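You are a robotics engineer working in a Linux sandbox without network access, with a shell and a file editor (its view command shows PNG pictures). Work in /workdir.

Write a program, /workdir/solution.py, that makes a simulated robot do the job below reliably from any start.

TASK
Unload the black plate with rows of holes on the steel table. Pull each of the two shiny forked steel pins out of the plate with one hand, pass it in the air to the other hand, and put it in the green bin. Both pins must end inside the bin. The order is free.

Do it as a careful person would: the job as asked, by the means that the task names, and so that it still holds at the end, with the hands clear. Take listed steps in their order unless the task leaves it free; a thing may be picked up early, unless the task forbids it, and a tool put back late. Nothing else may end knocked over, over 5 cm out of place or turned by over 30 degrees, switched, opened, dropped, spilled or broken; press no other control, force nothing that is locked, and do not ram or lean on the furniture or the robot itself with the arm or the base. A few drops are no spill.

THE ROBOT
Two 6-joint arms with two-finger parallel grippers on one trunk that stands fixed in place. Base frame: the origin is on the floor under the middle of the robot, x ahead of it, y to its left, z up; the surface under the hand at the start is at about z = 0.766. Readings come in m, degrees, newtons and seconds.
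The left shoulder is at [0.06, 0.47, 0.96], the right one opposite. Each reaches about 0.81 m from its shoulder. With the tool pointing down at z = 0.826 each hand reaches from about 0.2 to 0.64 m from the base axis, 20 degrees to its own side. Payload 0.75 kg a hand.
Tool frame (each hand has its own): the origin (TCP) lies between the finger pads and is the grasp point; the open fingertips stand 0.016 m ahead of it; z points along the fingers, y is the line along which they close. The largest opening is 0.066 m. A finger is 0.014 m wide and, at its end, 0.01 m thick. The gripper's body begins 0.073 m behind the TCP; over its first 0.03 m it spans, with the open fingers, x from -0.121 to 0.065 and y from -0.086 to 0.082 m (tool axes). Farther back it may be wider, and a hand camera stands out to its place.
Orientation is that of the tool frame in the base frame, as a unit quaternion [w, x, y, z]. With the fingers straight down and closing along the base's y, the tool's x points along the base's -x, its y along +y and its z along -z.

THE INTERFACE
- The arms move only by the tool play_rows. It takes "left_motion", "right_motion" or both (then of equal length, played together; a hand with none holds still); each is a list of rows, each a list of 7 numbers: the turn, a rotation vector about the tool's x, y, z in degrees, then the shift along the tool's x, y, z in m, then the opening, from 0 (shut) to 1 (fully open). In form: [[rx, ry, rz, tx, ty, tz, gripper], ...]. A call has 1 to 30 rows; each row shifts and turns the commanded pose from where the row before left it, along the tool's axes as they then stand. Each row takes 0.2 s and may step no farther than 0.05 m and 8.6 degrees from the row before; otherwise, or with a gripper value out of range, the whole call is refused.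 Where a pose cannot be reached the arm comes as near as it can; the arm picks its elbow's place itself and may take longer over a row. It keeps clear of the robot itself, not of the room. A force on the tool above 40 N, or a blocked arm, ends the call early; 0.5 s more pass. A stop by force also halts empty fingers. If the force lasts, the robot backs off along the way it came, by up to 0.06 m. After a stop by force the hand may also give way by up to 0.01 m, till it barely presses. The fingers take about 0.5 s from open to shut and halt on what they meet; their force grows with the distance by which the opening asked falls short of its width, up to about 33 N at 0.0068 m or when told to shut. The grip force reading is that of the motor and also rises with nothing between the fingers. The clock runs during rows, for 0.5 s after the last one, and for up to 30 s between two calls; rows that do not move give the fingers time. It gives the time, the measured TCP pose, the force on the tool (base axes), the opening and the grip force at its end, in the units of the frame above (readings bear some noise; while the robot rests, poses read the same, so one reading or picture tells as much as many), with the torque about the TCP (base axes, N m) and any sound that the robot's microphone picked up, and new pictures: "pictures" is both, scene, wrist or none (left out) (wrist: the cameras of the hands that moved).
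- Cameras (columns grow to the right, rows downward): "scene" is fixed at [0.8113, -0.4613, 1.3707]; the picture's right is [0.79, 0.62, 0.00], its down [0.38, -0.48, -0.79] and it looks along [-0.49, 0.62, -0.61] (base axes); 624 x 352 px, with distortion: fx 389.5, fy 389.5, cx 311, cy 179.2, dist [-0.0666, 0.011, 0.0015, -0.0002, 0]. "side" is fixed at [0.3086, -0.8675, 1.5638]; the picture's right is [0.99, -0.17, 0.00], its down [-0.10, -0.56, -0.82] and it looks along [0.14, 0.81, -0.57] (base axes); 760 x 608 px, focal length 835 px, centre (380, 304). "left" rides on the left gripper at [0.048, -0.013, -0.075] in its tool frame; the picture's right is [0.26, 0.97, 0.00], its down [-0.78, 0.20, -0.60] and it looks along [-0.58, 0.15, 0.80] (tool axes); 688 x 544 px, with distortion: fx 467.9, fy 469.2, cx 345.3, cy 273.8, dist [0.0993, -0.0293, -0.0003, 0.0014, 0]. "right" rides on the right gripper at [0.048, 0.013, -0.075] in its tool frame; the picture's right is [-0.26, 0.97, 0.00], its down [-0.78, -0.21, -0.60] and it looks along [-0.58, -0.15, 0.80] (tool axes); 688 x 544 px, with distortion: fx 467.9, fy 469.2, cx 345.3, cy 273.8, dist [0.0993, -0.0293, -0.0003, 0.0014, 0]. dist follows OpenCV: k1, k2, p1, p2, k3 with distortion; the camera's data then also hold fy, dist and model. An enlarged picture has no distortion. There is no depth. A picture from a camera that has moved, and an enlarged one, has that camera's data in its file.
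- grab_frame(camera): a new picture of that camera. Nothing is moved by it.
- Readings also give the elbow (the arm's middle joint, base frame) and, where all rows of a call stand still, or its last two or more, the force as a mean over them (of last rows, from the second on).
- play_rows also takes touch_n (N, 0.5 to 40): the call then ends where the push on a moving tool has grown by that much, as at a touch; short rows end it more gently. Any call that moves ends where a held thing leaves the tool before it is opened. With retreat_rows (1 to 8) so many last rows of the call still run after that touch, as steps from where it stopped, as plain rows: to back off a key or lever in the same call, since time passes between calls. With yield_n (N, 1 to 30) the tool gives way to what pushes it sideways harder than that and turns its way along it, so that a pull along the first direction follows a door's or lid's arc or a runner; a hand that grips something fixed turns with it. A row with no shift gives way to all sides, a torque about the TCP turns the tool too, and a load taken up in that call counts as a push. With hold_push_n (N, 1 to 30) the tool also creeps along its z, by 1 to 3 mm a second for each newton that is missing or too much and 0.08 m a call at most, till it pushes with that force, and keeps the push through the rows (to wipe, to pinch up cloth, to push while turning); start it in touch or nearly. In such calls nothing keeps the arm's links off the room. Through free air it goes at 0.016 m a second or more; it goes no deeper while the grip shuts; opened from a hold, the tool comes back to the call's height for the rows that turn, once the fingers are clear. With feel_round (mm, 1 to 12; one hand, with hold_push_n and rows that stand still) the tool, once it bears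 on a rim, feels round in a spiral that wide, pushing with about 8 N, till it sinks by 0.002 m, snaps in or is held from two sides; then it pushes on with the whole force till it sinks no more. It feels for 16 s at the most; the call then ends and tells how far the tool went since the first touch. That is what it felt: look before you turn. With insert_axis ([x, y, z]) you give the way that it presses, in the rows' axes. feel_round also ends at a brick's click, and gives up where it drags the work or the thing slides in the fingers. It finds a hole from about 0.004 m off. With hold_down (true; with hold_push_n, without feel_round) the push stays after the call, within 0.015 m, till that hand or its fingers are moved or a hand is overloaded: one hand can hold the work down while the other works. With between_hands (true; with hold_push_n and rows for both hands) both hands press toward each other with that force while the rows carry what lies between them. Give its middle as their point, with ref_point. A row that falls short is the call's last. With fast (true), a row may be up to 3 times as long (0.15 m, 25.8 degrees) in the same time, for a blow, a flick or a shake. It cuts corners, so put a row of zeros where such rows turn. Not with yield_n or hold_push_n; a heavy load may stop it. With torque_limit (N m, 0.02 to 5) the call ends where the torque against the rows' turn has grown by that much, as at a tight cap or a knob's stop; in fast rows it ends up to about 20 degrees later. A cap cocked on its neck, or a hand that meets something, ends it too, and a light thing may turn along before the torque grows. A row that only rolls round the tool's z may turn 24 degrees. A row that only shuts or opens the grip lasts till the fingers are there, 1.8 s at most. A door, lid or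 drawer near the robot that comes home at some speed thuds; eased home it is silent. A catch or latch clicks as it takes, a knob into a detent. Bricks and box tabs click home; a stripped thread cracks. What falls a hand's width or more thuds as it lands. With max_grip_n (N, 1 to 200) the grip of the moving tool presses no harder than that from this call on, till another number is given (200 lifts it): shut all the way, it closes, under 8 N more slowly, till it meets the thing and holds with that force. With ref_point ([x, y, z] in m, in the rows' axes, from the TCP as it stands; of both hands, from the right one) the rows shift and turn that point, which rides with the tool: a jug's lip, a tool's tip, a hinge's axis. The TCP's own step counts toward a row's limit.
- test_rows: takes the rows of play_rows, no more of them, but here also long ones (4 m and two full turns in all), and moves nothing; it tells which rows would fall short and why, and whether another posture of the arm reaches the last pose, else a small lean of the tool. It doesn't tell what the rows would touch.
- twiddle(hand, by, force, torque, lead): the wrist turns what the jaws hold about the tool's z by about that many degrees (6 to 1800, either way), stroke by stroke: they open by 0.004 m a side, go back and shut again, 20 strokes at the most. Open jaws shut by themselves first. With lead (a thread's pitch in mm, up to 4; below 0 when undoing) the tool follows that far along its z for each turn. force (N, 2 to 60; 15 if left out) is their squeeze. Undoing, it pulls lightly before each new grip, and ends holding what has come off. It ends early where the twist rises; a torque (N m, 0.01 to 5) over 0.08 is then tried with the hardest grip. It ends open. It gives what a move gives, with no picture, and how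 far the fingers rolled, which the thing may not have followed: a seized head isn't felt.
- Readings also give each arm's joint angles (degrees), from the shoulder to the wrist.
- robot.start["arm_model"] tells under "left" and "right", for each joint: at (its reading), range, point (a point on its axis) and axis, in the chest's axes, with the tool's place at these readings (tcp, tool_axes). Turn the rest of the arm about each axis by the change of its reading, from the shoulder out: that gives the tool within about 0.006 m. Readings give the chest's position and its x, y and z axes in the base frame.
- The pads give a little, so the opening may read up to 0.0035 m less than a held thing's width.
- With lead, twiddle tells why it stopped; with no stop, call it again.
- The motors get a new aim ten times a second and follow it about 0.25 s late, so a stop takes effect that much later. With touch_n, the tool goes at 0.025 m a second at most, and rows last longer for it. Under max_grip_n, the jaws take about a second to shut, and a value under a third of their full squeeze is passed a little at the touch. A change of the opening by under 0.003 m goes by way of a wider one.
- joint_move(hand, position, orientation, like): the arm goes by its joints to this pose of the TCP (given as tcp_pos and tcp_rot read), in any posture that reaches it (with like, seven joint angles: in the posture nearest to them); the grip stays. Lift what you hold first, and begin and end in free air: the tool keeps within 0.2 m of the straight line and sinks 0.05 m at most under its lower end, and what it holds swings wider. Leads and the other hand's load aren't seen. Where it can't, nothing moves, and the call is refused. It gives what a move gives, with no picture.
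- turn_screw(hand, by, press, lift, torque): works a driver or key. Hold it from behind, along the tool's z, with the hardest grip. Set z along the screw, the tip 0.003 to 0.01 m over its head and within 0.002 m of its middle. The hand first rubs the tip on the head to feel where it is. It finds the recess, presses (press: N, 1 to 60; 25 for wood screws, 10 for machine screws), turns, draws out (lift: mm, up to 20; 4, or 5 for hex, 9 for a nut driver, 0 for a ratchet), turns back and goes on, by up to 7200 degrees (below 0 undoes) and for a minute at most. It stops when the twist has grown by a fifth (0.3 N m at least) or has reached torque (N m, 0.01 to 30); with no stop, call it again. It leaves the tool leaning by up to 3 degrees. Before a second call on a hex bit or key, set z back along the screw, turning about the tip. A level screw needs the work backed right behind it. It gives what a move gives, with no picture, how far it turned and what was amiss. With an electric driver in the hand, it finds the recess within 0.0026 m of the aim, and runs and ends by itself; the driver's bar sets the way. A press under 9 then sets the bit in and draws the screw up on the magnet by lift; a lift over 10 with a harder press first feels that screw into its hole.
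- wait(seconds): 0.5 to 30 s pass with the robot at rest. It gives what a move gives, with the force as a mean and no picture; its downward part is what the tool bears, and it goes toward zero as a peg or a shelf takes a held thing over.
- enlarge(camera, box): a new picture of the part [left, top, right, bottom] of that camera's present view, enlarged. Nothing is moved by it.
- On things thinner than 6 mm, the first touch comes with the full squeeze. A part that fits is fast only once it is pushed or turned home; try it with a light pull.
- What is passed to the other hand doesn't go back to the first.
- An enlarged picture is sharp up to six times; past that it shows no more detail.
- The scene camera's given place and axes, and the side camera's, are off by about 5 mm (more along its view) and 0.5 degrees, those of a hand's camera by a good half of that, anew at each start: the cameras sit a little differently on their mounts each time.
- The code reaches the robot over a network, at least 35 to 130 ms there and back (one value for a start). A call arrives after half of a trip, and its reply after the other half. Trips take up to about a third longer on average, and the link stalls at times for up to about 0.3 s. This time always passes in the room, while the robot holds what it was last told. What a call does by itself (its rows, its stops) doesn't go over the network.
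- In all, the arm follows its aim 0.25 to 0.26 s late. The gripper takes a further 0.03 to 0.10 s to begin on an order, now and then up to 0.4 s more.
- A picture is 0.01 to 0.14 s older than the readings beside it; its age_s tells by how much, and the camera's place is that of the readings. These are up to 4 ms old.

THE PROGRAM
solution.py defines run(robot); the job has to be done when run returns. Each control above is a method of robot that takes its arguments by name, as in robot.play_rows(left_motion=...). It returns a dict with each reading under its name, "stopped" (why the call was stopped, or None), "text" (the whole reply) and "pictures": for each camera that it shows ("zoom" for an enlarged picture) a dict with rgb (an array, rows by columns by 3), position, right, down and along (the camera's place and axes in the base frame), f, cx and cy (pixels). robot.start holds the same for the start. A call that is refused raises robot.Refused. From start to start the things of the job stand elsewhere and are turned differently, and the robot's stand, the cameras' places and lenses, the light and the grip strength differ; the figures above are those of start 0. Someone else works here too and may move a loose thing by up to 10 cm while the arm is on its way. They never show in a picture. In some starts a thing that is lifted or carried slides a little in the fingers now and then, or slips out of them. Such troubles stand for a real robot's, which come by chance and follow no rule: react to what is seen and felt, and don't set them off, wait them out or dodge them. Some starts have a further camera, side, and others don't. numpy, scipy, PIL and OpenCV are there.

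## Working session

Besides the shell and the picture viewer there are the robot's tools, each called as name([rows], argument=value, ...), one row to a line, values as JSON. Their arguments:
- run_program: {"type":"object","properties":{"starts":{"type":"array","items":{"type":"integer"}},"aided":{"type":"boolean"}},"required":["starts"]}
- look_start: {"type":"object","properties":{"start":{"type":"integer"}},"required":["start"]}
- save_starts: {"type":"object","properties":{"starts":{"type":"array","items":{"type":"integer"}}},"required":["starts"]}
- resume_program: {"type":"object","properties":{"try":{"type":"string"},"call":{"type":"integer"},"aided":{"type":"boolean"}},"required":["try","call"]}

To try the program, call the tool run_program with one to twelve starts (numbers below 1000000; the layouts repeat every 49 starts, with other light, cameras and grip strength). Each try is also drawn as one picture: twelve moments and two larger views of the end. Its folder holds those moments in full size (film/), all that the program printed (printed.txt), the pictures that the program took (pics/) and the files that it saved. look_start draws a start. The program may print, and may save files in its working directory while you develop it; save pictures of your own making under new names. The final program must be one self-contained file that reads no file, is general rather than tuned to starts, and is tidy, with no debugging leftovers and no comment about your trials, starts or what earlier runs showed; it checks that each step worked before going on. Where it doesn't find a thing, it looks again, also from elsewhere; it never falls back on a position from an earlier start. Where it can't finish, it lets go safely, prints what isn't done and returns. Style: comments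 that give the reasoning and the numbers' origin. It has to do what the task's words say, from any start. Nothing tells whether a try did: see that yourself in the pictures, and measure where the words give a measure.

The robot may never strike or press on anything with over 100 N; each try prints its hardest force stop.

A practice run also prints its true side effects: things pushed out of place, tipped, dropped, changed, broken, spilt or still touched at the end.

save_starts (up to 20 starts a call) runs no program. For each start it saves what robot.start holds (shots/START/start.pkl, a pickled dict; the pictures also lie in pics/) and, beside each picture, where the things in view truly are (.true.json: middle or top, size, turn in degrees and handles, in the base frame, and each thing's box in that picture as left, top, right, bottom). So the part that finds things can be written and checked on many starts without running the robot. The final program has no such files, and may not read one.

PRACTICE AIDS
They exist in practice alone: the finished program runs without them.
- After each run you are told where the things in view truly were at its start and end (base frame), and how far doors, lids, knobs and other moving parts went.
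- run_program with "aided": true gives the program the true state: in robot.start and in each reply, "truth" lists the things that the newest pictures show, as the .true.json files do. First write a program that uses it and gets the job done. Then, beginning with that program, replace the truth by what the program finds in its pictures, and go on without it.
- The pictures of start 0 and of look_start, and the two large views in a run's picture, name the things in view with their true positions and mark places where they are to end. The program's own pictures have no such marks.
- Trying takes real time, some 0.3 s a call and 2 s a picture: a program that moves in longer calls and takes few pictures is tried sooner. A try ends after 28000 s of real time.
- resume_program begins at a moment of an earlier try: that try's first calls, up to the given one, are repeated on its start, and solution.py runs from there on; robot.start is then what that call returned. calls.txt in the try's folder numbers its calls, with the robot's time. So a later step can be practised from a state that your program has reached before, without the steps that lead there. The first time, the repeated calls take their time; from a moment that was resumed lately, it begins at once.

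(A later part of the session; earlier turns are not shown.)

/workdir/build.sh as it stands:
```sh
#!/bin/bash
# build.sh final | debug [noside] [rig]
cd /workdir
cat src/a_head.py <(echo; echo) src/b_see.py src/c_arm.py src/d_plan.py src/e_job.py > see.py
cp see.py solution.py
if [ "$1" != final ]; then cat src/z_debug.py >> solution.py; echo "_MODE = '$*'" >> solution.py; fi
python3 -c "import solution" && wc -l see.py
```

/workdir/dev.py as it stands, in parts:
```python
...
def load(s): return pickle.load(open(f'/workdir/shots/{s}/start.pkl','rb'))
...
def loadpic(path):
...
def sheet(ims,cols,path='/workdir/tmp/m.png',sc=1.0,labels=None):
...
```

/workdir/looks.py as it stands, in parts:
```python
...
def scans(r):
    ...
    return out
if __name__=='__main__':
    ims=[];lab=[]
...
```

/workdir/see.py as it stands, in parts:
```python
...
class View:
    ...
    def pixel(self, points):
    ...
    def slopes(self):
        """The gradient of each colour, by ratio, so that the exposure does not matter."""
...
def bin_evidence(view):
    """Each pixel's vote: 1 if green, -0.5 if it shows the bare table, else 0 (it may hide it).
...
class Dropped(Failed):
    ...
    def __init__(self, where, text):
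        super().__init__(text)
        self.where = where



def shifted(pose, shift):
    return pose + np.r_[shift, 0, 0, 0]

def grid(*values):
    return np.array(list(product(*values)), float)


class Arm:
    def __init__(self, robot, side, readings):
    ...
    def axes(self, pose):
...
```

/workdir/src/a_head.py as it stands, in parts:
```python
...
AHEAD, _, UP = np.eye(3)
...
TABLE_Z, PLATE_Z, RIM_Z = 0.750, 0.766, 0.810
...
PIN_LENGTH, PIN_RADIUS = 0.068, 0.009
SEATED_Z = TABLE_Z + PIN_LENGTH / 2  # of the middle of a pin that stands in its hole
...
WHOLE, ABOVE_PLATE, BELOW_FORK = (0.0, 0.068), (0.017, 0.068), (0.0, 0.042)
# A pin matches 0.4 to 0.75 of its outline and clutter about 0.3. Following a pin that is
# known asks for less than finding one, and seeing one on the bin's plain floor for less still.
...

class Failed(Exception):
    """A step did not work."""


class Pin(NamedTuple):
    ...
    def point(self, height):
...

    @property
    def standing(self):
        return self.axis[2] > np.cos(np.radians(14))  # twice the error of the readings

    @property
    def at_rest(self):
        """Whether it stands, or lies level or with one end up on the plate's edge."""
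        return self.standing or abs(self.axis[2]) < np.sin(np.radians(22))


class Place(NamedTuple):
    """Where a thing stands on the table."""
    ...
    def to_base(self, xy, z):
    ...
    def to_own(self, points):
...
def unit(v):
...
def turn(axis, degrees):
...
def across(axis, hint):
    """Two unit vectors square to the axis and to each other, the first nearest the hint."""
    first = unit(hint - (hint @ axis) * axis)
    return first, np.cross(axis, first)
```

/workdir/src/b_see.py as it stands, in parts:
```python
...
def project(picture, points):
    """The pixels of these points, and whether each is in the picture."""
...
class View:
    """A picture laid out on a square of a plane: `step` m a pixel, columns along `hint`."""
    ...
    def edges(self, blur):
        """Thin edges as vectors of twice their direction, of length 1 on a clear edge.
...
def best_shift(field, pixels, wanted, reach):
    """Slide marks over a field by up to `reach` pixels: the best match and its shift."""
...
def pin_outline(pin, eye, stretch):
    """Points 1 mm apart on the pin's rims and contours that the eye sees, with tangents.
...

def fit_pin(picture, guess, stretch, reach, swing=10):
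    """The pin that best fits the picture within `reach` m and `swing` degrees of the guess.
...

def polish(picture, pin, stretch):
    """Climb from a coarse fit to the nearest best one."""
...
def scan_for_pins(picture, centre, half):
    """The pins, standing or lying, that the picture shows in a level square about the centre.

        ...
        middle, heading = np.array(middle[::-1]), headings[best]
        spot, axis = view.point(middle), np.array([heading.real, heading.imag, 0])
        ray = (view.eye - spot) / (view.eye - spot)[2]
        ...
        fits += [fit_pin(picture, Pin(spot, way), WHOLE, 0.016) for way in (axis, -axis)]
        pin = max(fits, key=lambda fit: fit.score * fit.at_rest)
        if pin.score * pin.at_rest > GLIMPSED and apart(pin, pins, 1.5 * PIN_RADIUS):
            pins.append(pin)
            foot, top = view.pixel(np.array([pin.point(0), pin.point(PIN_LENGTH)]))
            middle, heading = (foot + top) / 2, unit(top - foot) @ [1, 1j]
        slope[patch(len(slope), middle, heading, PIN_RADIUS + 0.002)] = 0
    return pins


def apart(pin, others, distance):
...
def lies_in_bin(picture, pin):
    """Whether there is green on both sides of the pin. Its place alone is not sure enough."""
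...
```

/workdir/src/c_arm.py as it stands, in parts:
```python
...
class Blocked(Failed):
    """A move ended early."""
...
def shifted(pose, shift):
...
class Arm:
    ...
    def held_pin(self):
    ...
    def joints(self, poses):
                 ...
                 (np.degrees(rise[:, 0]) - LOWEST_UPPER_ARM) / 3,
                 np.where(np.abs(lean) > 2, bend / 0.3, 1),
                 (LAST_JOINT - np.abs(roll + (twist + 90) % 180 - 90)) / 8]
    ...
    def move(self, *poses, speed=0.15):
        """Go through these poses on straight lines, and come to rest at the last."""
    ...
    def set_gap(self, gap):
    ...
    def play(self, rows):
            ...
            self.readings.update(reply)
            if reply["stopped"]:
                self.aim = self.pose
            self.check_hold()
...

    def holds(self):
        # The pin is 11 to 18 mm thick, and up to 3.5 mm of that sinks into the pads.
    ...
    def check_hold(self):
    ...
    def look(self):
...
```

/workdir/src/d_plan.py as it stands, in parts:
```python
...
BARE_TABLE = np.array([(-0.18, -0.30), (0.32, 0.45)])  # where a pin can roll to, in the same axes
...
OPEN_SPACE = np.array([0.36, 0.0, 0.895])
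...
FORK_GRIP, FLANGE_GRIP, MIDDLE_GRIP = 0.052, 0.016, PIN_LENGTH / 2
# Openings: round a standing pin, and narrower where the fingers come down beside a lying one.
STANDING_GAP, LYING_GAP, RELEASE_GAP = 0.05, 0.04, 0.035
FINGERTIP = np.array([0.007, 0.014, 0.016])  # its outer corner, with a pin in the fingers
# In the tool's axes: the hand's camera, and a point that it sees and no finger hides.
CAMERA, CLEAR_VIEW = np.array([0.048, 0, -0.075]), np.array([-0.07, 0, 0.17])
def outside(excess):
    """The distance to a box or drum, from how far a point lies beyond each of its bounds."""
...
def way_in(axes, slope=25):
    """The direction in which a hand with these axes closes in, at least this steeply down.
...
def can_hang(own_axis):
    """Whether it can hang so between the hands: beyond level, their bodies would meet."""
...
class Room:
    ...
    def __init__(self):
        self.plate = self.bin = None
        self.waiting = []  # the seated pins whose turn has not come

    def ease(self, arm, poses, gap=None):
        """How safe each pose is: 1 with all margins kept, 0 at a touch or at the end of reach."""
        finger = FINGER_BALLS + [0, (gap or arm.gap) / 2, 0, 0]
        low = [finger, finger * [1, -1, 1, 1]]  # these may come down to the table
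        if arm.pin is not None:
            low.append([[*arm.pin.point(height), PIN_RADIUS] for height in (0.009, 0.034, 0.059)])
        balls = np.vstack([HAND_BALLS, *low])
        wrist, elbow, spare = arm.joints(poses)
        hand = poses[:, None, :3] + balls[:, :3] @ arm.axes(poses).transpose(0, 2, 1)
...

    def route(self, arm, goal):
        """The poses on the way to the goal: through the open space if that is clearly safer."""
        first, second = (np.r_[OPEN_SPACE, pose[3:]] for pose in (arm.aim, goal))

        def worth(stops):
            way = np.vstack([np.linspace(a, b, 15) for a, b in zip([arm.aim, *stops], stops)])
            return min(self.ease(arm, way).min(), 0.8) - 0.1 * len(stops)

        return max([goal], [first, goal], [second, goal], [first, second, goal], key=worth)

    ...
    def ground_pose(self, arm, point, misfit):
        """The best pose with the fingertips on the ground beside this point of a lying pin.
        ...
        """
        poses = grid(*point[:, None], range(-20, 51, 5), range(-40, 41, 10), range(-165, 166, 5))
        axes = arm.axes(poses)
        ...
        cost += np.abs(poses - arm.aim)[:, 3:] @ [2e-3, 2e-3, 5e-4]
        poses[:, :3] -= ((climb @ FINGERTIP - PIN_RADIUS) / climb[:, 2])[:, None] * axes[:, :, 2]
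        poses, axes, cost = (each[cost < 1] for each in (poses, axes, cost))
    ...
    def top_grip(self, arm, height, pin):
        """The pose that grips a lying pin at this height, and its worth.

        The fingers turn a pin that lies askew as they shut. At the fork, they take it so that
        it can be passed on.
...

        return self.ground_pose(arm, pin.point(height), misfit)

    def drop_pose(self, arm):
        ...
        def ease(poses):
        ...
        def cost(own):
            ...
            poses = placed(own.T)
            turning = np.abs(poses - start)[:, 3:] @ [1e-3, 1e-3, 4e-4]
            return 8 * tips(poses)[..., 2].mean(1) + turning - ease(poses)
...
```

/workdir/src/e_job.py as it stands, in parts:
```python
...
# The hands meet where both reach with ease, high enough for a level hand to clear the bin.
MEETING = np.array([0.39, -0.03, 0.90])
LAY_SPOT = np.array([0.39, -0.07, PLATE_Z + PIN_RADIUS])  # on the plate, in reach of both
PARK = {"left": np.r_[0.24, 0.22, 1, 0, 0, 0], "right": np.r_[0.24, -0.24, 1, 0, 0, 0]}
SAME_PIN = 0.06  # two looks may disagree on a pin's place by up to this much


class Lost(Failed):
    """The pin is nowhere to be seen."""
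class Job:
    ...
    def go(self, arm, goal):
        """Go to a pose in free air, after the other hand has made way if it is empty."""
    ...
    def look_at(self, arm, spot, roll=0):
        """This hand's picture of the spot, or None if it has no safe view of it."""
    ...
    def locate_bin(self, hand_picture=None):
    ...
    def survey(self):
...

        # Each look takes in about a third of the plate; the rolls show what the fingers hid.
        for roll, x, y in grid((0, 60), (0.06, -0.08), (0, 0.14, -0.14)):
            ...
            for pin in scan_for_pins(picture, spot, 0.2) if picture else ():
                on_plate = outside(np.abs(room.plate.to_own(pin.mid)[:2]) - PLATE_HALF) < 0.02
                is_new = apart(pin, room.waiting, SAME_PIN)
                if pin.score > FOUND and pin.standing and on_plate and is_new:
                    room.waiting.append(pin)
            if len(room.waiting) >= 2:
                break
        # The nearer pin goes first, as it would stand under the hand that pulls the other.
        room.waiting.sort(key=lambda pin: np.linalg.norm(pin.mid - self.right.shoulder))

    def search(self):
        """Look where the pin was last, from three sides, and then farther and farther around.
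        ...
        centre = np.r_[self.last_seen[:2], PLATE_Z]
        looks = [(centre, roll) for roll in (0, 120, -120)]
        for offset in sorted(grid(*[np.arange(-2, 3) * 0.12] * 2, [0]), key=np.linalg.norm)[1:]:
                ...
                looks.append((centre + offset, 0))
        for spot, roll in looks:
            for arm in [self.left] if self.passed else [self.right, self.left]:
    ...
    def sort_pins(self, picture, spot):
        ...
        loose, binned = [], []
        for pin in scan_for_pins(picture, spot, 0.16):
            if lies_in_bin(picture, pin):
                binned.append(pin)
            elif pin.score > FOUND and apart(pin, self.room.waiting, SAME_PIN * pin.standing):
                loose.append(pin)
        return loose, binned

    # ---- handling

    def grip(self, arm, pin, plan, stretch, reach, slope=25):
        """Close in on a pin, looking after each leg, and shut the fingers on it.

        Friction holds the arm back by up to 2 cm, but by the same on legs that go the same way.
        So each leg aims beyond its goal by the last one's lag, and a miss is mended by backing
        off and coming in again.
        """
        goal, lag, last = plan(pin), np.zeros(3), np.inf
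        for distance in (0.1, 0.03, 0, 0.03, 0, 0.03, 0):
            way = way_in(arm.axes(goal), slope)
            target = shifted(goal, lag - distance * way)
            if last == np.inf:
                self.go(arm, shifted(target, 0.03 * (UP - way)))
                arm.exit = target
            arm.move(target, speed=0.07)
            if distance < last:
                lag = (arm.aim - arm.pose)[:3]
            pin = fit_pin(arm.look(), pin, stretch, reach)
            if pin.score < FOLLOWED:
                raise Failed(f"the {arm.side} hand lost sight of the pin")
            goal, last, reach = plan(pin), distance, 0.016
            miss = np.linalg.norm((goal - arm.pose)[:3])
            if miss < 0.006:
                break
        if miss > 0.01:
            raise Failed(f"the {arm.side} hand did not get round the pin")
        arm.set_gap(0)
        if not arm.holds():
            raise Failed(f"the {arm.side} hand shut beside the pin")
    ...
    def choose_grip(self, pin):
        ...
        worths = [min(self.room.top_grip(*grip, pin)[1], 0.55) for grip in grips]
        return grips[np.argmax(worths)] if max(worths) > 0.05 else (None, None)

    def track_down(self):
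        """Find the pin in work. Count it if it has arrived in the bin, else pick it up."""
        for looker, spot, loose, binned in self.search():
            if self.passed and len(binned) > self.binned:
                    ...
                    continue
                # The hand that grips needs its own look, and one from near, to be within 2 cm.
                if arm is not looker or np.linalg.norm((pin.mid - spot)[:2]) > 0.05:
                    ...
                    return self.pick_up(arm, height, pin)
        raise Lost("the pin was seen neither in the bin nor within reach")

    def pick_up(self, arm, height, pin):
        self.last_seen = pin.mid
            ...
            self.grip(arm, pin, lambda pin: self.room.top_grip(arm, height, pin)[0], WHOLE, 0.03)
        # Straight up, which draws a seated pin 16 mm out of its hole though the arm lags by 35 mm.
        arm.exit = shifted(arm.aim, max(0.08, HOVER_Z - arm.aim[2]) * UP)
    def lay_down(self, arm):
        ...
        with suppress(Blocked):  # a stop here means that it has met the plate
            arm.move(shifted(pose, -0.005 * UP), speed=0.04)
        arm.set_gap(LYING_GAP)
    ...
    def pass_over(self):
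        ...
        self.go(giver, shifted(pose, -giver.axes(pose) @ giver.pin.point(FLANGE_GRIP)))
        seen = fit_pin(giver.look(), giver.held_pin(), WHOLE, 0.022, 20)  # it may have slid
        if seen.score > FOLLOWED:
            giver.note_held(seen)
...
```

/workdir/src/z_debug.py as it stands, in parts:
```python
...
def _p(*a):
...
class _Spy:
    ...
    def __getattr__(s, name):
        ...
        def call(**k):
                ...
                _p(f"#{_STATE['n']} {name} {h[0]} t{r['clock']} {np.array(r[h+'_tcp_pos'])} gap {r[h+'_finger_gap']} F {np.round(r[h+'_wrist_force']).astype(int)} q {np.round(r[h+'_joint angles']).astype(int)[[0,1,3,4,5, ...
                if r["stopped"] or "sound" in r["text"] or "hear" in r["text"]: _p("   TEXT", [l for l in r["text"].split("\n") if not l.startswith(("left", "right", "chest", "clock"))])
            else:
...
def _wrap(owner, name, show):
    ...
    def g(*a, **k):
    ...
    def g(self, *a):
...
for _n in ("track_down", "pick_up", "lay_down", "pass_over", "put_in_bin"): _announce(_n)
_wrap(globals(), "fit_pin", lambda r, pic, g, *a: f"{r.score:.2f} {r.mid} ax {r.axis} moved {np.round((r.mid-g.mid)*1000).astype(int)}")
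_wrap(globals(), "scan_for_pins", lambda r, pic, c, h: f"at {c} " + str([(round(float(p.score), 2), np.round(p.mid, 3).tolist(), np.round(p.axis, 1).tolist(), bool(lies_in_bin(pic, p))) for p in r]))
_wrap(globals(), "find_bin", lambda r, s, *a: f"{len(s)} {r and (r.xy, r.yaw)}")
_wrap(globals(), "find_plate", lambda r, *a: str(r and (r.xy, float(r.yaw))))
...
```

View /workdir/tmp/m.png

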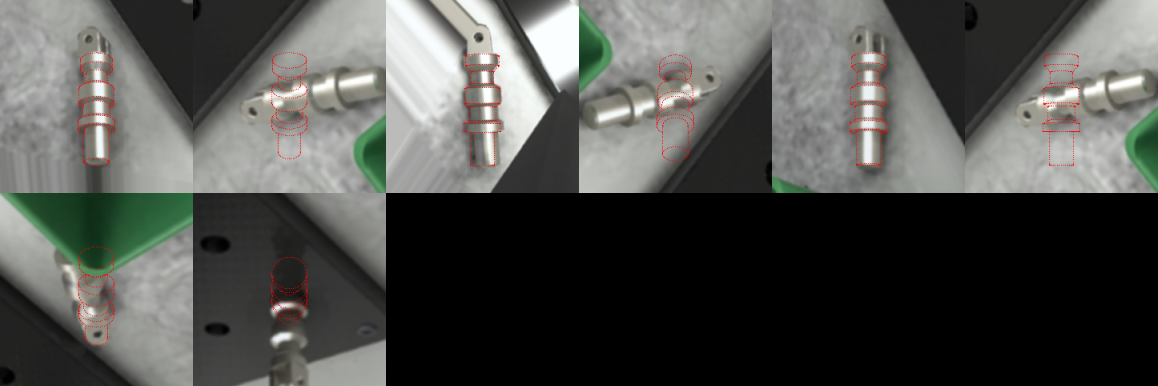

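```bash
cd /workdir && cp -r src src_v2 && python3 - <<'EOF'
import re
p='src/a_head.py'; s=open(p).read()
old=s[s.index("    @property\n    def at_rest"):s.index("class Place")]
new='''    @property
    def at_rest(self):
        """Whether it stands, or lies level or with one end up on the plate's edge."""
        low = self.mid[2] - (PIN_LENGTH / 2 if self.standing else PIN_RADIUS)
        on_ground = TABLE_Z - 0.028 < low < PLATE_Z + 0.028  # a hand sees heights that far off
        return on_ground and (self.standing or abs(self.axis[2]) < np.sin(np.radians(22)))


'''
s=s.replace(old,new)
s=s.replace('''    return first, np.cross(axis, first)

''','''    return first, np.cross(axis, first)


def grid(*values):
    return np.array(list(product(*values)), float)
''').rstrip('\n')+'\n'
open(p,'w').write(s)

p='src/b_see.py'; s=open(p).read()
old=s[s.index("def fit_pin"):s.index("def polish")]
new='''def cone(axis, swing):
    """The directions within `swing` degrees of this one, in the coarse fit's steps."""
    turns = grid(*[range(-swing, swing + 1, 5)] * 2)
    turns = turns[np.hypot(*turns.T) <= swing] @ across(axis, np.eye(3)[np.abs(axis).argmin()])
    return turn(turns, 1) @ axis


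def fit_pin(picture, mid, axes, stretch, reach):
    """The pin that best fits the picture, within `reach` m of `mid` and near one of the axes.

    The picture's edges fix it sideways, and its known size gives the distance.
    """
    eye = picture["position"]
    distance, sight = np.linalg.norm(mid - eye), unit(mid - eye)
    step = max(0.0006, distance / picture["f"])

    # Coarse: distances 6 % apart and turns 5 degrees apart keep the ends within the blur.
    view = View(picture, mid, sight, picture["right"], PIN_LENGTH + reach, step)
    field, found = view.edges(1.4), []
    depths = np.linspace(-reach, reach, 2 * int(np.ceil(reach / distance / 0.06)) + 1) + distance
    for axis in axes:
        outline = pin_outline(Pin(mid, axis), eye, stretch)
        for depth in depths:
            marks = view.marks(outline, Pin(eye + depth * sight, axis))
            score, shift = best_shift(field, *marks, round(reach / step))
            found.append(Pin(eye + depth * unit(view.point(view.size + shift) - eye), axis, score))
    found.sort(key=lambda pin: -pin.score)
    return max((polish(picture, pin, stretch) for pin in found[:3]), key=lambda pin: pin.score)


'''
s=s.replace(old,new)
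old=s[s.index("        spot, axis = view.point(middle)"):s.index("        pin = max(fits")]
new='''        spot = view.point(middle)
        ray = (view.eye - spot) / (view.eye - spot)[2]
        upright = spot + ray * (SEATED_Z - spot[2])
        fits = [fit_pin(picture, upright, cone(UP, 10), ABOVE_PLATE, 0.025),
                fit_pin(picture, spot, turn(UP, grid(range(0, 360, 5))) @ AHEAD, WHOLE, 0.02)]
'''
s=s.replace(old,new)
open(p,'w').write(s)

p='src/c_arm.py'; s=open(p).read()
s=s.replace('''def grid(*values):
    return np.array(list(product(*values)), float)


''','').replace("        self.where = where\n\n\n\n","        self.where = where\n\n\n")
open(p,'w').write(s)
EOF
./build.sh final
cat > t13.py <<'EOF'
# rescan the logged scan pictures with the present code
import see, sys, glob, pickle, time, numpy as np, cv2
from see import *
from looks import scans
from dev import loadpic
from multiprocessing import Pool
cv2.setNumThreads(1)
def one(x):
    r,(k,c,f,tr,nxt)=x
    p=loadpic(f); spot=np.array(nxt[nxt.index('[')+1:nxt.index(']')].split(),float); t=time.time()
    pins=scan_for_pins(p,spot,0.16)
    vis=[t for t in tr if t[0]=='bur' and np.abs(np.subtract(t[1],spot))[:2].max()<0.16 and project(p,np.array(t[1]))[1]]
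    return dict(r=r,c=c,f=f,spot=spot,pins=[(q.score,q.mid,q.axis,bool(q.standing),bool(lies_in_bin(p,q))) for q in pins],truth=[t for t in tr if t[0]=='bur'],vis=vis,t=time.time()-t)
if __name__=='__main__':
    X=[(r[5:],x) for pat in sys.argv[2:] for r in sorted(glob.glob('runs/'+pat)) for x in scans(r[5:]) if x[4].startswith('scan')]
    with Pool(2) as P: R=P.map(one,X,chunksize=2)
    pickle.dump(R,open(sys.argv[1],'wb')); print(len(R),np.mean([r['t'] for r in R]))
EOF
cat > t14.py <<'EOF'
import sys,pickle,numpy as np
R=pickle.load(open(sys.argv[1],'rb')); T=[];F=[];M=[]
kind=lambda t:'standing' if t[3]<20 else 'plate' if t[1][2]>0.77 else 'table' if t[1][2]<0.761 else 'bin'
for r in R:
    hit=[]
    for s,mid,ax,st,inb in r['pins']:
        d=[np.linalg.norm(np.subtract(mid,t[1])[:2]) for t in r['truth']]; t=r['truth'][int(np.argmin(d))] if d else None
        if t and min(d)<0.045 and st==(t[3]<20) and t not in hit: T.append((kind(t),s,mid[2]-t[1][2])); hit.append(t)
        else: F.append((round(float(s),2),np.round(mid,3).tolist(),st,inb,r['r'][2:],r['c'],round(float(min(d)),3) if d else None))
    M+=[(kind(t),r['r'][2:],r['c']) for t in r['vis'] if t not in hit]
for k in ('standing','plate','table','bin'):
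    X=[t for t in T if t[0]==k]
    if X: print(k,len(X),'missed',sum(m[0]==k for m in M),'score',np.percentile([t[1] for t in X],[0,10,25,50,75,100]).round(2),'dz',np.percentile([t[2] for t in X],[0,2,50,98,100]).round(3))
F.sort(reverse=True); print(len(F))
for f in F[:int(sys.argv[2])]: print(f)
print([m for m in M if m[0] in('plate','table')])
EOF
export OMP_NUM_THREADS=1 OPENBLAS_NUM_THREADS=1; time python3 t13.py tmp/s1.pkl '012_*' && python3 t14.py tmp/s1.pkl 14
```

```text
1065 see.py
Still running in the background as job /tmp/bash_jobs.1000/6fbda800bbb4 (pid 4707).
```

```bash
cd /workdir && python3 - <<'EOF'
def sub(p, old, new):
    s=open(p).read(); assert s.count(old)==1, (p, old[:50], s.count(old)); open(p,'w').write(s.replace(old,new))
def between(p, a, b, new):
    s=open(p).read(); i=s.index(a); j=s.index(b,i); open(p,'w').write(s[:i]+new+s[j:])

p='src/c_arm.py'
between(p,"            if reply[\"stopped\"]:\n                self.aim","    def holds(self)",'''            short = "out of reach" in reply["text"]
            if short:
                self.anchor()
            if short or reply["stopped"]:
                self.aim = self.pose
            self.check_hold()
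            if short or reply["stopped"]:
                raise Blocked(f"the {self.side} arm {'fell short' if short else 'was stopped'}")

    def anchor(self):
        """Make the measured pose the commanded one, which is unknown after rows fell short."""
        pos, rot, joints = (self.readings[f"{self.side}_{name}"]
                            for name in ("tcp_pos", "tcp_rot", "joint angles"))
        with suppress(self.robot.Refused):
            self.robot.joint_move(hand=self.side, position=pos, orientation=rot, like=joints)

''')
sub(p,"np.abs(lean) > 2,","np.abs(lean) > 1.5,")

p='src/d_plan.py'
sub(p,"STANDING_GAP, LYING_GAP, RELEASE_GAP = 0.05, 0.04, 0.035","STANDING_GAP, LYING_GAP, RELEASE_GAP = 0.05, 0.044, 0.035")
sub(p,'''        self.waiting = []  # the seated pins whose turn has not come
''','''        self.waiting = []  # the seated pins whose turn has not come
        self.tried = []  # the poses in which a hand has come down on a lying pin

    def on_plate(self, pin):
        return outside(np.abs(self.plate.to_own(pin.mid)[:2]) - PLATE_HALF) < 0.02

    def on_table(self, point):
        own = self.plate.to_own(point)[:2]
        return (own > BARE_TABLE[0]).all() and (own < BARE_TABLE[1]).all()
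''')
between(p,"    def route(self","        def worth(stops)",'''    def route(self, arm, goal):
        """The poses on the way to the goal: through the open space if that is clearly safer.

        There the hand does not lean, so its wrist can pass through straight without flipping.
        """
        first, second = (np.r_[OPEN_SPACE, max(pose[3], 15), 0, pose[5]]
                         for pose in (arm.aim, goal))

''')
between(p,"        poses = grid(*point[:, None], range(-20, 51, 5)","        poses[:, :3] -= ((climb",'''        point = point - 0.004 * UP  # so that they do touch, whatever the readings' error
        poses = grid(*point[:, None], range(-20, 51, 5), range(-40, 41, 5), range(-165, 166, 5))
        axes = arm.axes(poses)
        climb = np.abs(axes[:, 2])
        # Unless the fingers close level, the lower one lands while the other is still too high.
        # At 28 degrees neither would get below the pin's equator, and the readings may add 6.
        slant = np.degrees(np.arcsin(climb[:, 1]))
        cost = (misfit(axes) / 45) ** 2 + (slant / 16) ** 2 + np.abs(poses[:, 3:]) @ TURN_COST
        for pose in self.tried:  # what has not worked once is unlikely to work the next time
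            cost += 0.3 * (np.abs(poses - pose) < [0.04, 0.04, 0.04, 12, 12, 30]).all(1)
''')
between(p,"        The fingers turn a pin that lies askew","        return self.ground_pose(arm, pin.point(height), misfit)",'''        The fingers turn a pin that lies askew as they shut, but the camera cannot follow one
        that it sees nearly end on. At the fork, they take it so that it can be passed on.
        """
        def misfit(axes):
            own = pin.axis @ axes
            askew, end_on = np.degrees(np.arcsin(np.abs([own[:, 1], own @ unit(CAMERA)])))
            fault = np.hypot(askew, 2 * np.maximum(end_on - 50, 0))
            return np.where(can_hang(own) | (height != FORK_GRIP), fault, 90)

''')
sub(p,"np.abs(poses - start)[:, 3:] @ [1e-3, 1e-3, 4e-4]","np.abs(poses - start)[:, 3:] @ TURN_COST")
sub(p,"# In the tool's axes: the hand's camera","TURN_COST = np.array([1e-3, 1e-3, 4e-4])  # a degree's share of a pose's worth; it settles ties\n# In the tool's axes: the hand's camera")

p='src/e_job.py'
sub(p,"MEETING = np.array([0.39, -0.03, 0.90])","MEETING = np.array([0.39, -0.03, 0.915])")
between(p,"                on_plate = outside","                    room.waiting.append(pin)",'''                is_new = apart(pin, room.waiting, SAME_PIN)
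                if pin.score > FOUND and pin.standing and room.on_plate(pin) and is_new:
''')
between(p,"        looks = [(centre, roll)","        for spot, roll in looks",'''        around = centre + sorted(grid(*[np.arange(-2, 3) * 0.12] * 2, [0]), key=np.linalg.norm)[1:]
        looks = [(centre, roll) for roll in (0, 120, -120)]
        looks += [(spot, 0) for spot in around if self.room.on_table(spot)]
''')
between(p,"        for pin in scan_for_pins(picture, spot, 0.16)","        return loose, binned",'''        for pin in scan_for_pins(picture, spot, 0.16):
            if pin.standing:
                is_free = self.room.on_plate(pin) and apart(pin, self.room.waiting, SAME_PIN)
                loose += [pin] * int(is_free and pin.score > FOUND)
            elif lies_in_bin(picture, pin):
                binned.append(pin)
            elif self.room.on_table(pin.mid) and pin.score > FOUND_LYING:
                loose.append(pin)
''')
between(p,"    def grip(self","        if miss > 0.01:",'''    def grip(self, arm, pin, plan, stretch, reach, slope=25):
        """Close in on a pin, looking after each leg, and shut the fingers on it.

        Friction holds the arm back by up to 2 cm, but by the same on legs that go the same way.
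        So each leg aims beyond its goal by the last one's lag, and a miss is mended by backing
        off and coming in again.
        """
        goal, lag, last = plan(pin), np.zeros(3), np.inf
        for distance in (0.1, 0.03, 0, 0.03, 0, 0.03, 0):
            way = way_in(arm.axes(goal), slope)
            target = shifted(goal, lag - distance * way)
            if last == np.inf:
                self.go(arm, shifted(target, 0.03 * (UP - way)))
                arm.exit = target
            with suppress(Blocked):  # the picture tells whether it has come far enough
                arm.move(target, speed=0.07)
            pin = fit_pin(arm.look(), pin.mid, cone(pin.axis, 10), stretch, reach)
            if pin.score < FOLLOWED:
                raise Failed(f"the {arm.side} hand lost sight of the pin")
            goal, reached = plan(pin), arm.pose
            if distance == 0 and stretch == WHOLE:  # the ground holds the fingertips up
                reached[2] -= np.clip(reached[2] - goal[2], 0, 0.012)
            if distance < last:
                lag = (arm.aim - reached)[:3]
            miss, last, reach = np.linalg.norm((goal - reached)[:3]), distance, 0.016
            if miss < 0.006:
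                break
''')
between(p,"                # The hand that grips needs its own look","        raise Lost(",'''                if arm is not looker or not pin.standing or not near(pin.mid, spot, 0.05):
                    pin = self.look_closer(arm, pin)
                if pin is not None:
                    return self.pick_up(arm, height, pin)
''')
between(p,"    def pick_up(self","        # Straight up, which draws",'''    def look_closer(self, arm, pin):
        """The pin as this hand sees it from near, which is within 2 cm; None if it does not."""
        picture = self.look_at(arm, pin.mid)
        if picture is None:
            return None
        stretch = ABOVE_PLATE if pin.standing else WHOLE
        seen = fit_pin(picture, pin.mid, cone(pin.axis, 15), stretch, 0.055)
        self.locate_bin(picture)  # from one picture, the gap between the two is right
        return seen if seen.score > FOLLOWED and seen.at_rest else None

    def pick_up(self, arm, height, pin):
        self.last_seen = pin.mid
        if pin.standing:
            arm.set_gap(STANDING_GAP)
            plan = partial(self.room.side_grip, arm, height, range(45, 67, 3))
            self.grip(arm, pin, plan, ABOVE_PLATE, 0.035)
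        else:
            pose, worth = self.room.top_grip(arm, height, pin)
            self.room.tried.append(pose)
            if worth < LEAST_WORTH:
                raise Failed(f"the {arm.side} hand has no room beside the pin")
            arm.set_gap(LYING_GAP)
            pose = shifted(pose, -pin.point(height))
            self.grip(arm, pin, lambda seen: shifted(pose, seen.point(height)), WHOLE, 0.03)
''')
sub(p,"if max(worths) > 0.05 else","if max(worths) > LEAST_WORTH else")
sub(p,"SAME_PIN = 0.06","LEAST_WORTH = 0.05  # of a grip that is still tried: the fingers just clear the bin\nSAME_PIN = 0.06")
sub(p,"arm.move(shifted(pose, -0.005 * UP), speed=0.04)","arm.move(pose, speed=0.04)")
sub(p,"        seen = fit_pin(giver.look(), giver.held_pin(), WHOLE, 0.022, 20)  # it may have slid\n",
"        held = giver.held_pin()\n        seen = fit_pin(giver.look(), held.mid, cone(held.axis, 20), WHOLE, 0.022)  # it may have slid\n")
sub(p,"not near(pin.mid, spot, 0.05)","apart(pin, [Pin(spot, UP)], 0.05)")

p='src/z_debug.py'
sub(p,'''lambda r, pic, g, *a: f"{r.score:.2f} {r.mid} ax {r.axis} moved {np.round((r.mid-g.mid)*1000).astype(int)}")''','''lambda r, pic, g, *a: f"{r.score:.2f} {r.mid} ax {r.axis} moved {np.round((r.mid-g)*1000).astype(int)}")''')
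sub(p,'''if r["stopped"] or "sound" in r["text"]''','''if r["stopped"] or "out of reach" in r["text"] or "sound" in r["text"]''')
EOF
sleep 200; cat /tmp/bash_jobs.1000/6fbda800bbb4/stdout /tmp/bash_jobs.1000/6fbda800bbb4/stderr
```

```text
1065 see.py
```

```bash
cd /workdir && python3 - <<'EOF'
def sub(p, old, new):
    s=open(p).read(); assert s.count(old)==1, (p, old[:50], s.count(old)); open(p,'w').write(s.replace(old,new))
def between(p, a, b, new):
    s=open(p).read(); i=s.index(a); j=s.index(b,i); open(p,'w').write(s[:i]+new+s[j:])
p='src/b_see.py'
sub(p,'''    """The pins, standing or lying, that the picture shows in a level square about the centre.''','''    """Yield the pins, standing or lying, that the picture shows in a square about the centre.''')
sub(p,'''            pins.append(pin)
''','''            yield pin
            pins.append(pin)
''')
sub(p,'''PIN_RADIUS + 0.002)] = 0
    return pins
''','''PIN_RADIUS + 0.002)] = 0
''')
sub(p,"2 * int(np.ceil(reach / distance / 0.06)) + 1) + distance","2 * round(reach / distance / 0.06 + 0.2) + 1) + distance")
p='src/e_job.py'
between(p,"        # Each look takes in about a third","        # The nearer pin goes first",'''        for pin in self.scan_plate():
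            if pin.standing and room.is_free(pin):
                room.waiting.append(pin)
            if len(room.waiting) == 2:
                break
''')
between(p,"    def search(self):","    # ---- handling",'''    def scan_plate(self):
        """Each look takes in about a third of the plate; the rolls show what the fingers hid."""
        for roll, x, y in grid((0, 60), (0.06, -0.08), (0, 0.14, -0.14)):
            spot = self.room.plate.to_base((x, y), SEATED_Z)
            picture = self.look_at(self.right, spot, roll)
            if picture is not None:
                yield from scan_for_pins(picture, spot, 0.2)

    def search(self):
        """Look where the pin was last, from three sides, and then farther and farther around.

        Yields the hand that looked, the spot and the picture. Once the pin is passed on, the
        right hand keeps out of it.
        """
        centre = np.r_[self.last_seen[:2], PLATE_Z]
        around = centre + sorted(grid(*[np.arange(-2, 3) * 0.12] * 2, [0]), key=np.linalg.norm)[1:]
        looks = [(centre, roll) for roll in (0, 120, -120)]
        looks += [(spot, 0) for spot in around if self.room.on_table(spot)]
        for spot, roll in looks:
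            for arm in [self.left] if self.passed else [self.right, self.left]:
                picture = self.look_at(arm, spot, roll)
                if picture is not None:
                    yield arm, spot, picture
                    break

''')
between(p,"        for looker, spot, loose, binned","        raise Lost(",'''        for looker, spot, picture in self.search():
            in_bin = 0
            for pin in scan_for_pins(picture, spot, 0.16):
                if lies_in_bin(picture, pin):
                    in_bin += 1
                    if self.passed and in_bin > self.binned:
                        self.binned += 1
                        return
                    continue
                arm, height = self.choose_grip(pin) if self.room.is_free(pin) else (None, None)
                if arm is None:
                    continue
                if arm is not looker or not pin.standing or apart(pin, [Pin(spot, UP)], 0.05):
                    pin = self.look_closer(arm, pin)
                if pin is not None:
                    return self.pick_up(arm, height, pin)
''')
sub(p,"SAME_PIN = 0.06  # two looks may disagree on a pin's place by up to this much\n","")
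p='src/d_plan.py'
between(p,"    def on_plate(self, pin):","    def ease(self",'''    def on_table(self, point):
        own = self.plate.to_own(point)[:2]
        return (own > BARE_TABLE[0]).all() and (own < BARE_TABLE[1]).all()

    def is_free(self, pin):
        """Whether this is a pin for sure, and not one that waits for its turn."""
        if not pin.standing:
            return pin.score > FOUND_LYING and self.on_table(pin.mid)
        on_plate = outside(np.abs(self.plate.to_own(pin.mid)[:2]) - PLATE_HALF) < 0.02
        return pin.score > FOUND and on_plate and apart(pin, self.waiting, SAME_PIN)

''')
sub(p,"TURN_COST = ","SAME_PIN = 0.06  # two looks may disagree on a pin's place by up to this much\nTURN_COST = ")
p='src/z_debug.py'
between(p,'_wrap(globals(), "scan_for_pins"','_wrap(globals(), "find_bin"','''_scan = scan_for_pins
def scan_for_pins(pic, c, h):
    _p(f"   scan_for_pins at {c} [] [0s]"); it = _scan(pic, c, h)
    while True:
        _STATE["depth"] = 1; p = next(it, None); _STATE["depth"] = 0
        if p is None: return
        _p(f"     saw {p.score:.2f} {p.mid} {np.round(p.axis, 1)} {'bin' * bool(lies_in_bin(pic, p))}"); yield p
''')
EOF
sed -i 's/pins=scan_for_pins(p,spot,0.16)/pins=list(scan_for_pins(p,spot,0.16))/' t13.py
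```

```text
(no output)
```

```bash
cat /tmp/bash_jobs.1000/6fbda800bbb4/stdout
```

```text
1065 see.py
150 21.588232151667277
standing 64 missed 2 score [0.25 0.5  0.55 0.62 0.65 0.74] dz [-0.015 -0.012  0.005  0.015  0.016]
plate 24 missed 1 score [0.27 0.33 0.39 0.44 0.47 0.55] dz [-0.006 -0.006 -0.003  0.002  0.002]
table 27 missed 16 score [0.26 0.3  0.45 0.48 0.55 0.62] dz [-0.016 -0.014 -0.008  0.011  0.017]
bin 36 missed 11 score [0.26 0.27 0.33 0.38 0.44 0.48] dz [-0.03  -0.023 -0.008  0.004  0.011]
69
(0.4, [0.534, 0.038, 0.772], True, False, '2_start1', 91, 0.039)
(0.36, [0.467, 0.272, 0.766], False, False, '2_start2', 61, 0.274)
(0.34, [0.291, 0.006, 0.808], True, False, '2_start1', 47, 0.142)
(0.33, [0.618, 0.312, 0.797], False, False, '2_start4', 92, 0.312)
(0.33, [0.5, 0.031, 0.782], True, False, '2_start1', 154, 0.031)
(0.32, [0.81, -0.427, 0.739], False, False, '2_start2', 13, 0.322)
(0.32, [0.761, -0.439, 0.773], False, False, '2_start4', 98, 0.49)
(0.32, [0.666, -0.429, 0.784], False, False, '2_start4', 90, 0.448)
(0.32, [0.411, -0.103, 0.819], True, False, '2_start1', 173, 0.16)
(0.32, [0.401, -0.086, 0.78], False, False, '2_start7', 52, 0.122)
(0.31, [0.753, -0.344, 0.742], False, False, '2_start1', 13, 0.257)
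(0.31, [0.327, 0.005, 0.743], False, True, '2_start7', 52, 0.008)
(0.31, [0.211, 0.294, 0.752], False, False, '2_start1', 222, 0.34)
(0.3, [0.676, 0.158, 0.736], False, False, '2_start2', 83, 0.236)
[('plate', '2_start1', 194), ('table', '2_start2', 50), ('table', '2_start2', 52), ('table', '2_start2', 59), ('table', '2_start2', 61), ('table', '2_start2', 67), ('table', '2_start2', 116), ('table', '2_start4', 76), ('table', '2_start4', 82), ('table', '2_start4', 86), ('table', '2_start4', 121), ('table', '2_start4', 148), ('table', '2_start5', 50), ('table', '2_start5', 52), ('table', '2_start5', 55), ('table', '2_start5', 59), ('table', '2_start5', 134)]
```

```bash
cd /workdir && sed -i 's/FOUND_LYING/FOLLOWED/' src/d_plan.py && python3 - <<'EOF'
def between(p, a, b, new):
    s=open(p).read(); i=s.index(a); j=s.index(b,i); open(p,'w').write(s[:i]+new+s[j:])
between('src/a_head.py',"# A pin matches 0.4","\n\nclass Failed",'''# A standing pin matches 0.5 to 0.75 of its outline, a lying one 0.35 to 0.6 and clutter up to
# about 0.33. Following a pin that is known asks for less than finding one, and seeing one on
# the bin's plain floor for less still.
FOUND, FOLLOWED, GLIMPSED = 0.42, 0.33, 0.25
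''')
EOF
./build.sh debug rig; python3 - <<'EOF'
import pickle,numpy as np
from dev import *; from dbg import drawpin; from see import Pin
R=pickle.load(open('tmp/s1.pkl','rb')); ims=[]
for r in R:
    if (r['r'],r['c']) in (('012_start7',52),('012_start2',61),('012_start2',116),('012_start4',121),('012_start4',148),('012_start2',59)):
        print(r['r'],r['c'],r['truth'],[(round(s,2),m.round(3),a.round(1),i) for s,m,a,st,i in r['pins']])
        p=loadpic(r['f']); im=p['rgb'].copy()
        for s,m,a,st,i in r['pins']:
            u=project(np.array([m-0.034*a,m+0.034*a]),p).astype(int); cv2.line(im,tuple(map(int,u[0])),tuple(map(int,u[1])),(255,0,0),1)
        ims.append(im)
sheet(ims,3,sc=0.6)
EOF
```

```text
1108 see.py
012_start2 59 [('bur', [0.555, -0.045, 0.784], -80.0, 0), ('bur', [0.4, 0.006, 0.759], -83.0, 91)] [(np.float64(0.53), array([ 0.543, -0.055,  0.789]), array([-0.,  0.,  1.]), False), (np.float64(0.29), array([0.284, 0.004, 0.792]), array([0. , 0.2, 1. ]), False), (np.float64(0.28), array([ 0.511, -0.007,  0.759]), array([ 0.9, -0.3, -0.3]), False)]
012_start2 61 [('bur', [0.555, -0.045, 0.784], -80.0, 0), ('bur', [0.4, 0.006, 0.759], -83.0, 91)] [(np.float64(0.38), array([ 0.512, -0.037,  0.791]), array([0. , 0.1, 1. ]), False), (np.float64(0.36), array([0.467, 0.272, 0.766]), array([-1. ,  0. ,  0.2]), False), (np.float64(0.29), array([0.488, 0.266, 0.78 ]), array([-0.9, -0. ,  0.4]), False)]
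012_start2 116 [('bur', [0.393, 0.105, 0.763], 17.0, 91), ('bur', [0.4, 0.006, 0.759], -83.0, 91)] [(np.float64(0.46), array([0.391, 0.099, 0.761]), array([-0.2,  1. , -0. ]), True)]
012_start4 121 [('bur', [0.506, 0.064, 0.763], -52.0, 103), ('bur', [0.418, 0.072, 0.759], 59.0, 91)] [(np.float64(0.48), array([0.505, 0.071, 0.76 ]), array([ 0.8,  0.6, -0.2]), False)]
012_start4 148 [('bur', [0.506, 0.064, 0.763], -52.0, 103), ('bur', [0.418, 0.072, 0.759], 59.0, 91)] [(np.float64(0.27), array([0.506, 0.076, 0.759]), array([ 0.7,  0.7, -0.1]), False)]
012_start7 52 [('bur', [0.605, -0.045, 0.784], -80.0, 0), ('bur', [0.33, 0.013, 0.766], 93.0, 105)] [(np.float64(0.28), array([0.29 , 0.011, 0.746]), array([-0.4, -0.8, -0.4]), True), (np.float64(0.31), array([0.327, 0.005, 0.743]), array([-0. ,  1. , -0.3]), True), (np.float64(0.32), array([ 0.401, -0.086,  0.78 ]), array([-0.1, -1. , -0.2]), False)]
```

View /workdir/tmp/m.png

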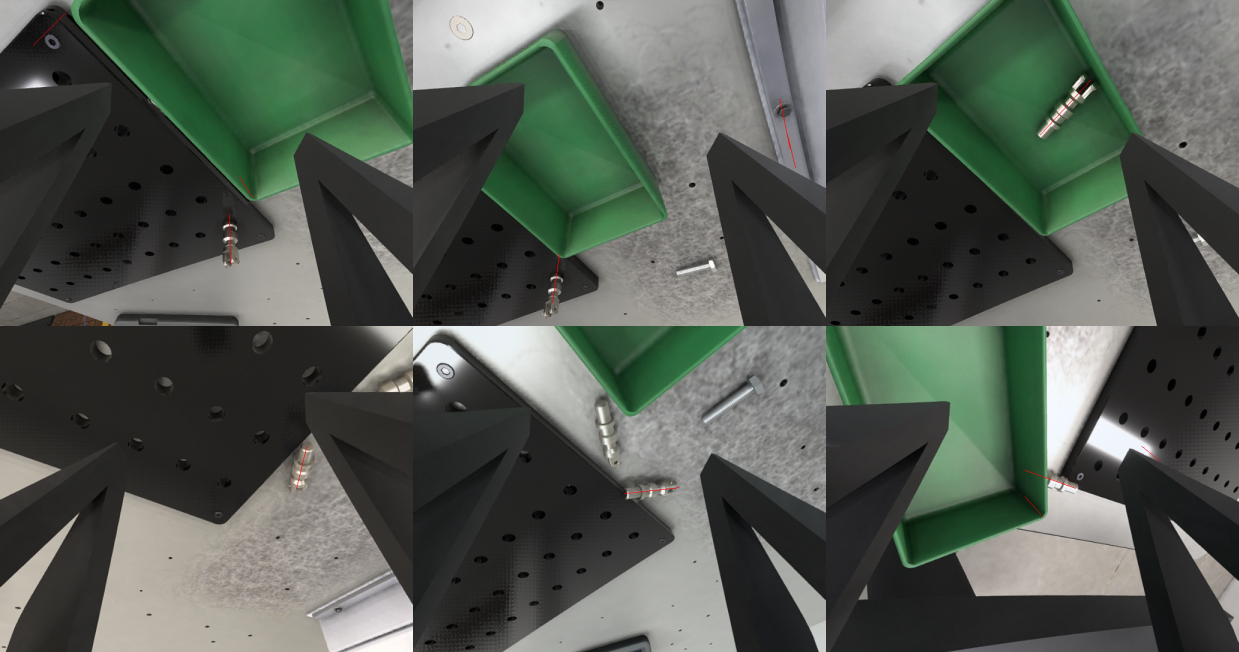

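```bash
cd /workdir && cat > t15.py <<'EOF'
import pickle,numpy as np,see,sys
from see import *; from dev import loadpic
np.set_printoptions(precision=3,suppress=True,linewidth=200)
R=pickle.load(open('tmp/s1.pkl','rb'))
for r in R:
    for s,m,a,st,i in r['pins']:
        if i:
            p=loadpic(r['f']); pin=Pin(m,a)
            view = View(p, pin.mid, UP, pin.axis, PIN_LENGTH / 2, 0.002); g=bin_evidence(view)>0
            d=min((np.linalg.norm((m-t[1])[:2]) for t in r['truth'] if 0.761<t[1][2]<0.765),default=9)
            print(f"{r['r'][4:]}#{r['c']} {s:.2f} d{d:.3f} sides {g[:12].mean():.2f} {g[23:].mean():.2f} core {1-g[16:19].mean():.2f} along {(~g[15:20]).any(0).mean():.2f}",end=' | ')
print()
f=see.fit_pin
def g(pic,mid,axes,*a):
    r=f(pic,mid,axes,*a); print('  ',mid,len(axes),round(r.score,2),r.mid,r.axis.round(1),r.at_rest); return r
see.fit_pin=g
for r in R:
    if (r['r'],r['c'])==('012_start4',148): print(r['spot']); list(scan_for_pins(loadpic(r['f']),r['spot'],0.16))
EOF
python3 t15.py
```

```text
start1#91 0.44 d0.016 sides 1.00 1.00 core 1.00 along 1.00 | start1#148 0.28 d0.086 sides 0.37 0.35 core 0.62 along 0.63 | start1#173 0.26 d9.000 sides 0.68 0.23 core 0.63 along 0.66 | start1#222 0.26 d9.000 sides 0.98 0.24 core 0.00 along 0.00 | start2#55 0.29 d9.000 sides 0.31 0.29 core 0.71 along 0.71 | start2#55 0.27 d9.000 sides 0.29 0.31 core 0.70 along 0.71 | start2#57 0.27 d9.000 sides 0.29 0.32 core 0.66 along 0.69 | start2#116 0.46 d0.007 sides 1.00 1.00 core 0.95 along 0.97 | start5#59 0.29 d9.000 sides 0.40 0.40 core 0.60 along 0.60 | start5#134 0.28 d0.004 sides 1.00 0.95 core 0.97 along 1.00 | start7#52 0.28 d9.000 sides 0.62 0.43 core 0.20 along 0.20 | start7#52 0.31 d9.000 sides 0.22 0.58 core 0.59 along 0.63 | start7#84 0.44 d0.005 sides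 0.64 0.33 core 1.00 along 1.00 | start7#121 0.41 d0.009 sides 1.00 0.51 core 0.97 along 0.97 | start7#121 0.47 d0.008 sides 0.98 0.49 core 1.00 along 1.00 | start7#121 0.27 d0.066 sides 0.36 0.25 core 0.66 along 0.69 | start8#90 0.45 d0.017 sides 1.00 1.00 core 0.97 along 0.97 | start8#147 0.47 d0.017 sides 1.00 1.00 core 0.97 along 0.97 | start8#149 0.44 d0.028 sides 0.91 1.00 core 1.00 along 1.00 | start8#149 0.42 d0.022 sides 1.00 1.00 core 1.00 along 1.00 | start8#149 0.26 d0.051 sides 0.39 0.44 core 0.54 along 0.54 | 
[0.415 0.08  0.752]
   [0.381 0.103 0.784] 13 0.0 [0.389 0.1   0.766] [-0.4  0.1  0.9] False
   [0.397 0.099 0.752] 72 0.19 [0.404 0.09  0.744] [ 0.1  1.  -0.2] True
   [0.308 0.054 0.784] 13 0.0 [0.291 0.052 0.785] [-0.   0.3  1. ] False
   [0.312 0.042 0.752] 72 0.24 [0.296 0.042 0.76 ] [-1.  -0.1  0. ] True
   [0.451 0.18  0.784] 13 0.21 [0.434 0.158 0.788] [0.2 0.  1. ] True
   [0.477 0.188 0.752] 72 0.21 [0.516 0.222 0.69 ] [-1.  -0.2 -0.2] False
   [0.479 0.079 0.784] 13 0.22 [0.492 0.057 0.771] [-0.1 -0.1  1. ] True
   [0.51  0.071 0.752] 72 0.33 [0.511 0.072 0.751] [ 0.8  0.6 -0.2] True
   [0.392 0.069 0.784] 13 0.23 [0.388 0.101 0.78 ] [-0.1  0.1  1. ] True
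   [0.409 0.06  0.752] 72 0.17 [0.417 0.061 0.743] [-0.2 -1.   0.1] True
```

```bash
cd /workdir && cat > t16.py <<'EOF'
import pickle,numpy as np,see,sys,cv2
from see import *; from dev import loadpic
from multiprocessing import Pool
cv2.setNumThreads(1)
R=pickle.load(open('tmp/s1.pkl','rb'))
headings = np.exp(1j * np.radians(np.arange(0, 180, 15)))
def patch(size, middle, heading, width,step):
    rows, columns = np.indices((size, size))
    own = (columns - middle[0] + 1j * (rows - middle[1])) / heading * step
    return (np.abs(own.real) < PIN_LENGTH / 2) & (np.abs(own.imag) < width)
def props(view,mode,sig,knee):
    slope = view.slopes().mean(2); slope *= np.abs(slope) / (np.abs(slope) ** 2 + knee ** 2); out=[]
    stamps=[patch(71,(35,35),h,PIN_RADIUS,view.step).astype(np.float32) for h in headings]
    if mode=='corner':
        d=slope**2/(np.abs(slope)+1e-6)
        b=cv2.GaussianBlur(np.dstack([np.abs(slope),d.real,d.imag]).astype(np.float32),(0,0),sig)
        busy=b[...,0]-np.hypot(b[...,1],b[...,2])
    for _ in range(5):
        if mode=='corner': rating=[cv2.filter2D(busy,-1,s) for s in stamps]
        else: rating=[cv2.filter2D(np.abs((slope/h).astype(np.complex64).real),-1,s)*cv2.filter2D(np.abs((slope/h).astype(np.complex64).imag),-1,s) for h,s in zip(headings,stamps)]
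        best,*m=np.unravel_index(np.argmax(rating),np.shape(rating)); m=np.array(m[::-1]); out.append(m)
        w=patch(len(slope),m,headings[best],PIN_RADIUS+0.004,view.step); slope[w]=0
        if mode=='corner': busy[w]=0
    return np.array(out)
V=[('prod',0,.08),('corner',2.5,.08),('corner',4,.08),('corner',4,.05),('corner',4,.13),('corner',6,.08)]
def one(r):
    T=[Pin(m,a) for s,m,a,st,i in r['pins'] if s>0.36 and any(np.linalg.norm((m-t[1])[:2])<0.035 for t in r['vis'])]
    if (r['r'],r['c'])==('012_start4',148): T.append(Pin(np.array([.419,.081,.752]),AHEAD))
    if not T: return []
    view=View(loadpic(r['f']),r['spot'],UP,AHEAD,0.16+PIN_LENGTH/2,0.001); P=[props(view,*v) for v in V]; out=[]
    for t in T:
        px=view.pixel(t.point(0.042 if t.standing else 0.034)); row=[]
        for p in P:
            d=np.linalg.norm(p-px,axis=1); k=np.flatnonzero(d<18); row.append((k[0] if len(k) else 9,d.min()))
        out.append((t.standing,row))
    return out
with Pool(2) as P: O=sum(P.map(one,R),[])
for st in (True,False):
    A=np.array([o[1] for o in O if o[0]==st]); print('standing' if st else 'lying',len(A))
    for i,v in enumerate(V): print('  ',v,np.bincount(A[:,i,0].astype(int),minlength=10)[[0,1,2,3,4,9]],np.percentile(A[:,i,1],[50,90]).round(0))
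EOF
OMP_NUM_THREADS=1 python3 t16.py
```

```text
Still running in the background as job /tmp/bash_jobs.1000/362afe939f88 (pid 5169).
```

```bash
cat /tmp/bash_jobs.1000/362afe939f88/stdout /tmp/bash_jobs.1000/362afe939f88/stderr
```

```text
standing 54
   ('prod', 0, 0.08) [39 11  0  0  0  4] [ 6. 14.]
   ('corner', 2.5, 0.08) [39 14  0  0  0  1] [ 3. 13.]
   ('corner', 4, 0.08) [41  8  0  0  0  5] [ 3. 16.]
   ('corner', 4, 0.05) [43  8  0  0  0  3] [ 3. 16.]
   ('corner', 4, 0.13) [41  8  0  0  0  5] [ 3. 16.]
   ('corner', 6, 0.08) [41  7  0  0  0  6] [ 3. 18.]
lying 66
   ('prod', 0, 0.08) [42 16  0  0  0  8] [ 8. 20.]
   ('corner', 2.5, 0.08) [49 17  0  0  0  0] [ 6. 11.]
   ('corner', 4, 0.08) [37 27  1  0  0  1] [ 7. 11.]
   ('corner', 4, 0.05) [37 27  0  0  0  2] [ 7. 12.]
   ('corner', 4, 0.13) [37 23  5  0  0  1] [ 7. 12.]
   ('corner', 6, 0.08) [34 25  5  0  0  2] [ 7. 13.]
```

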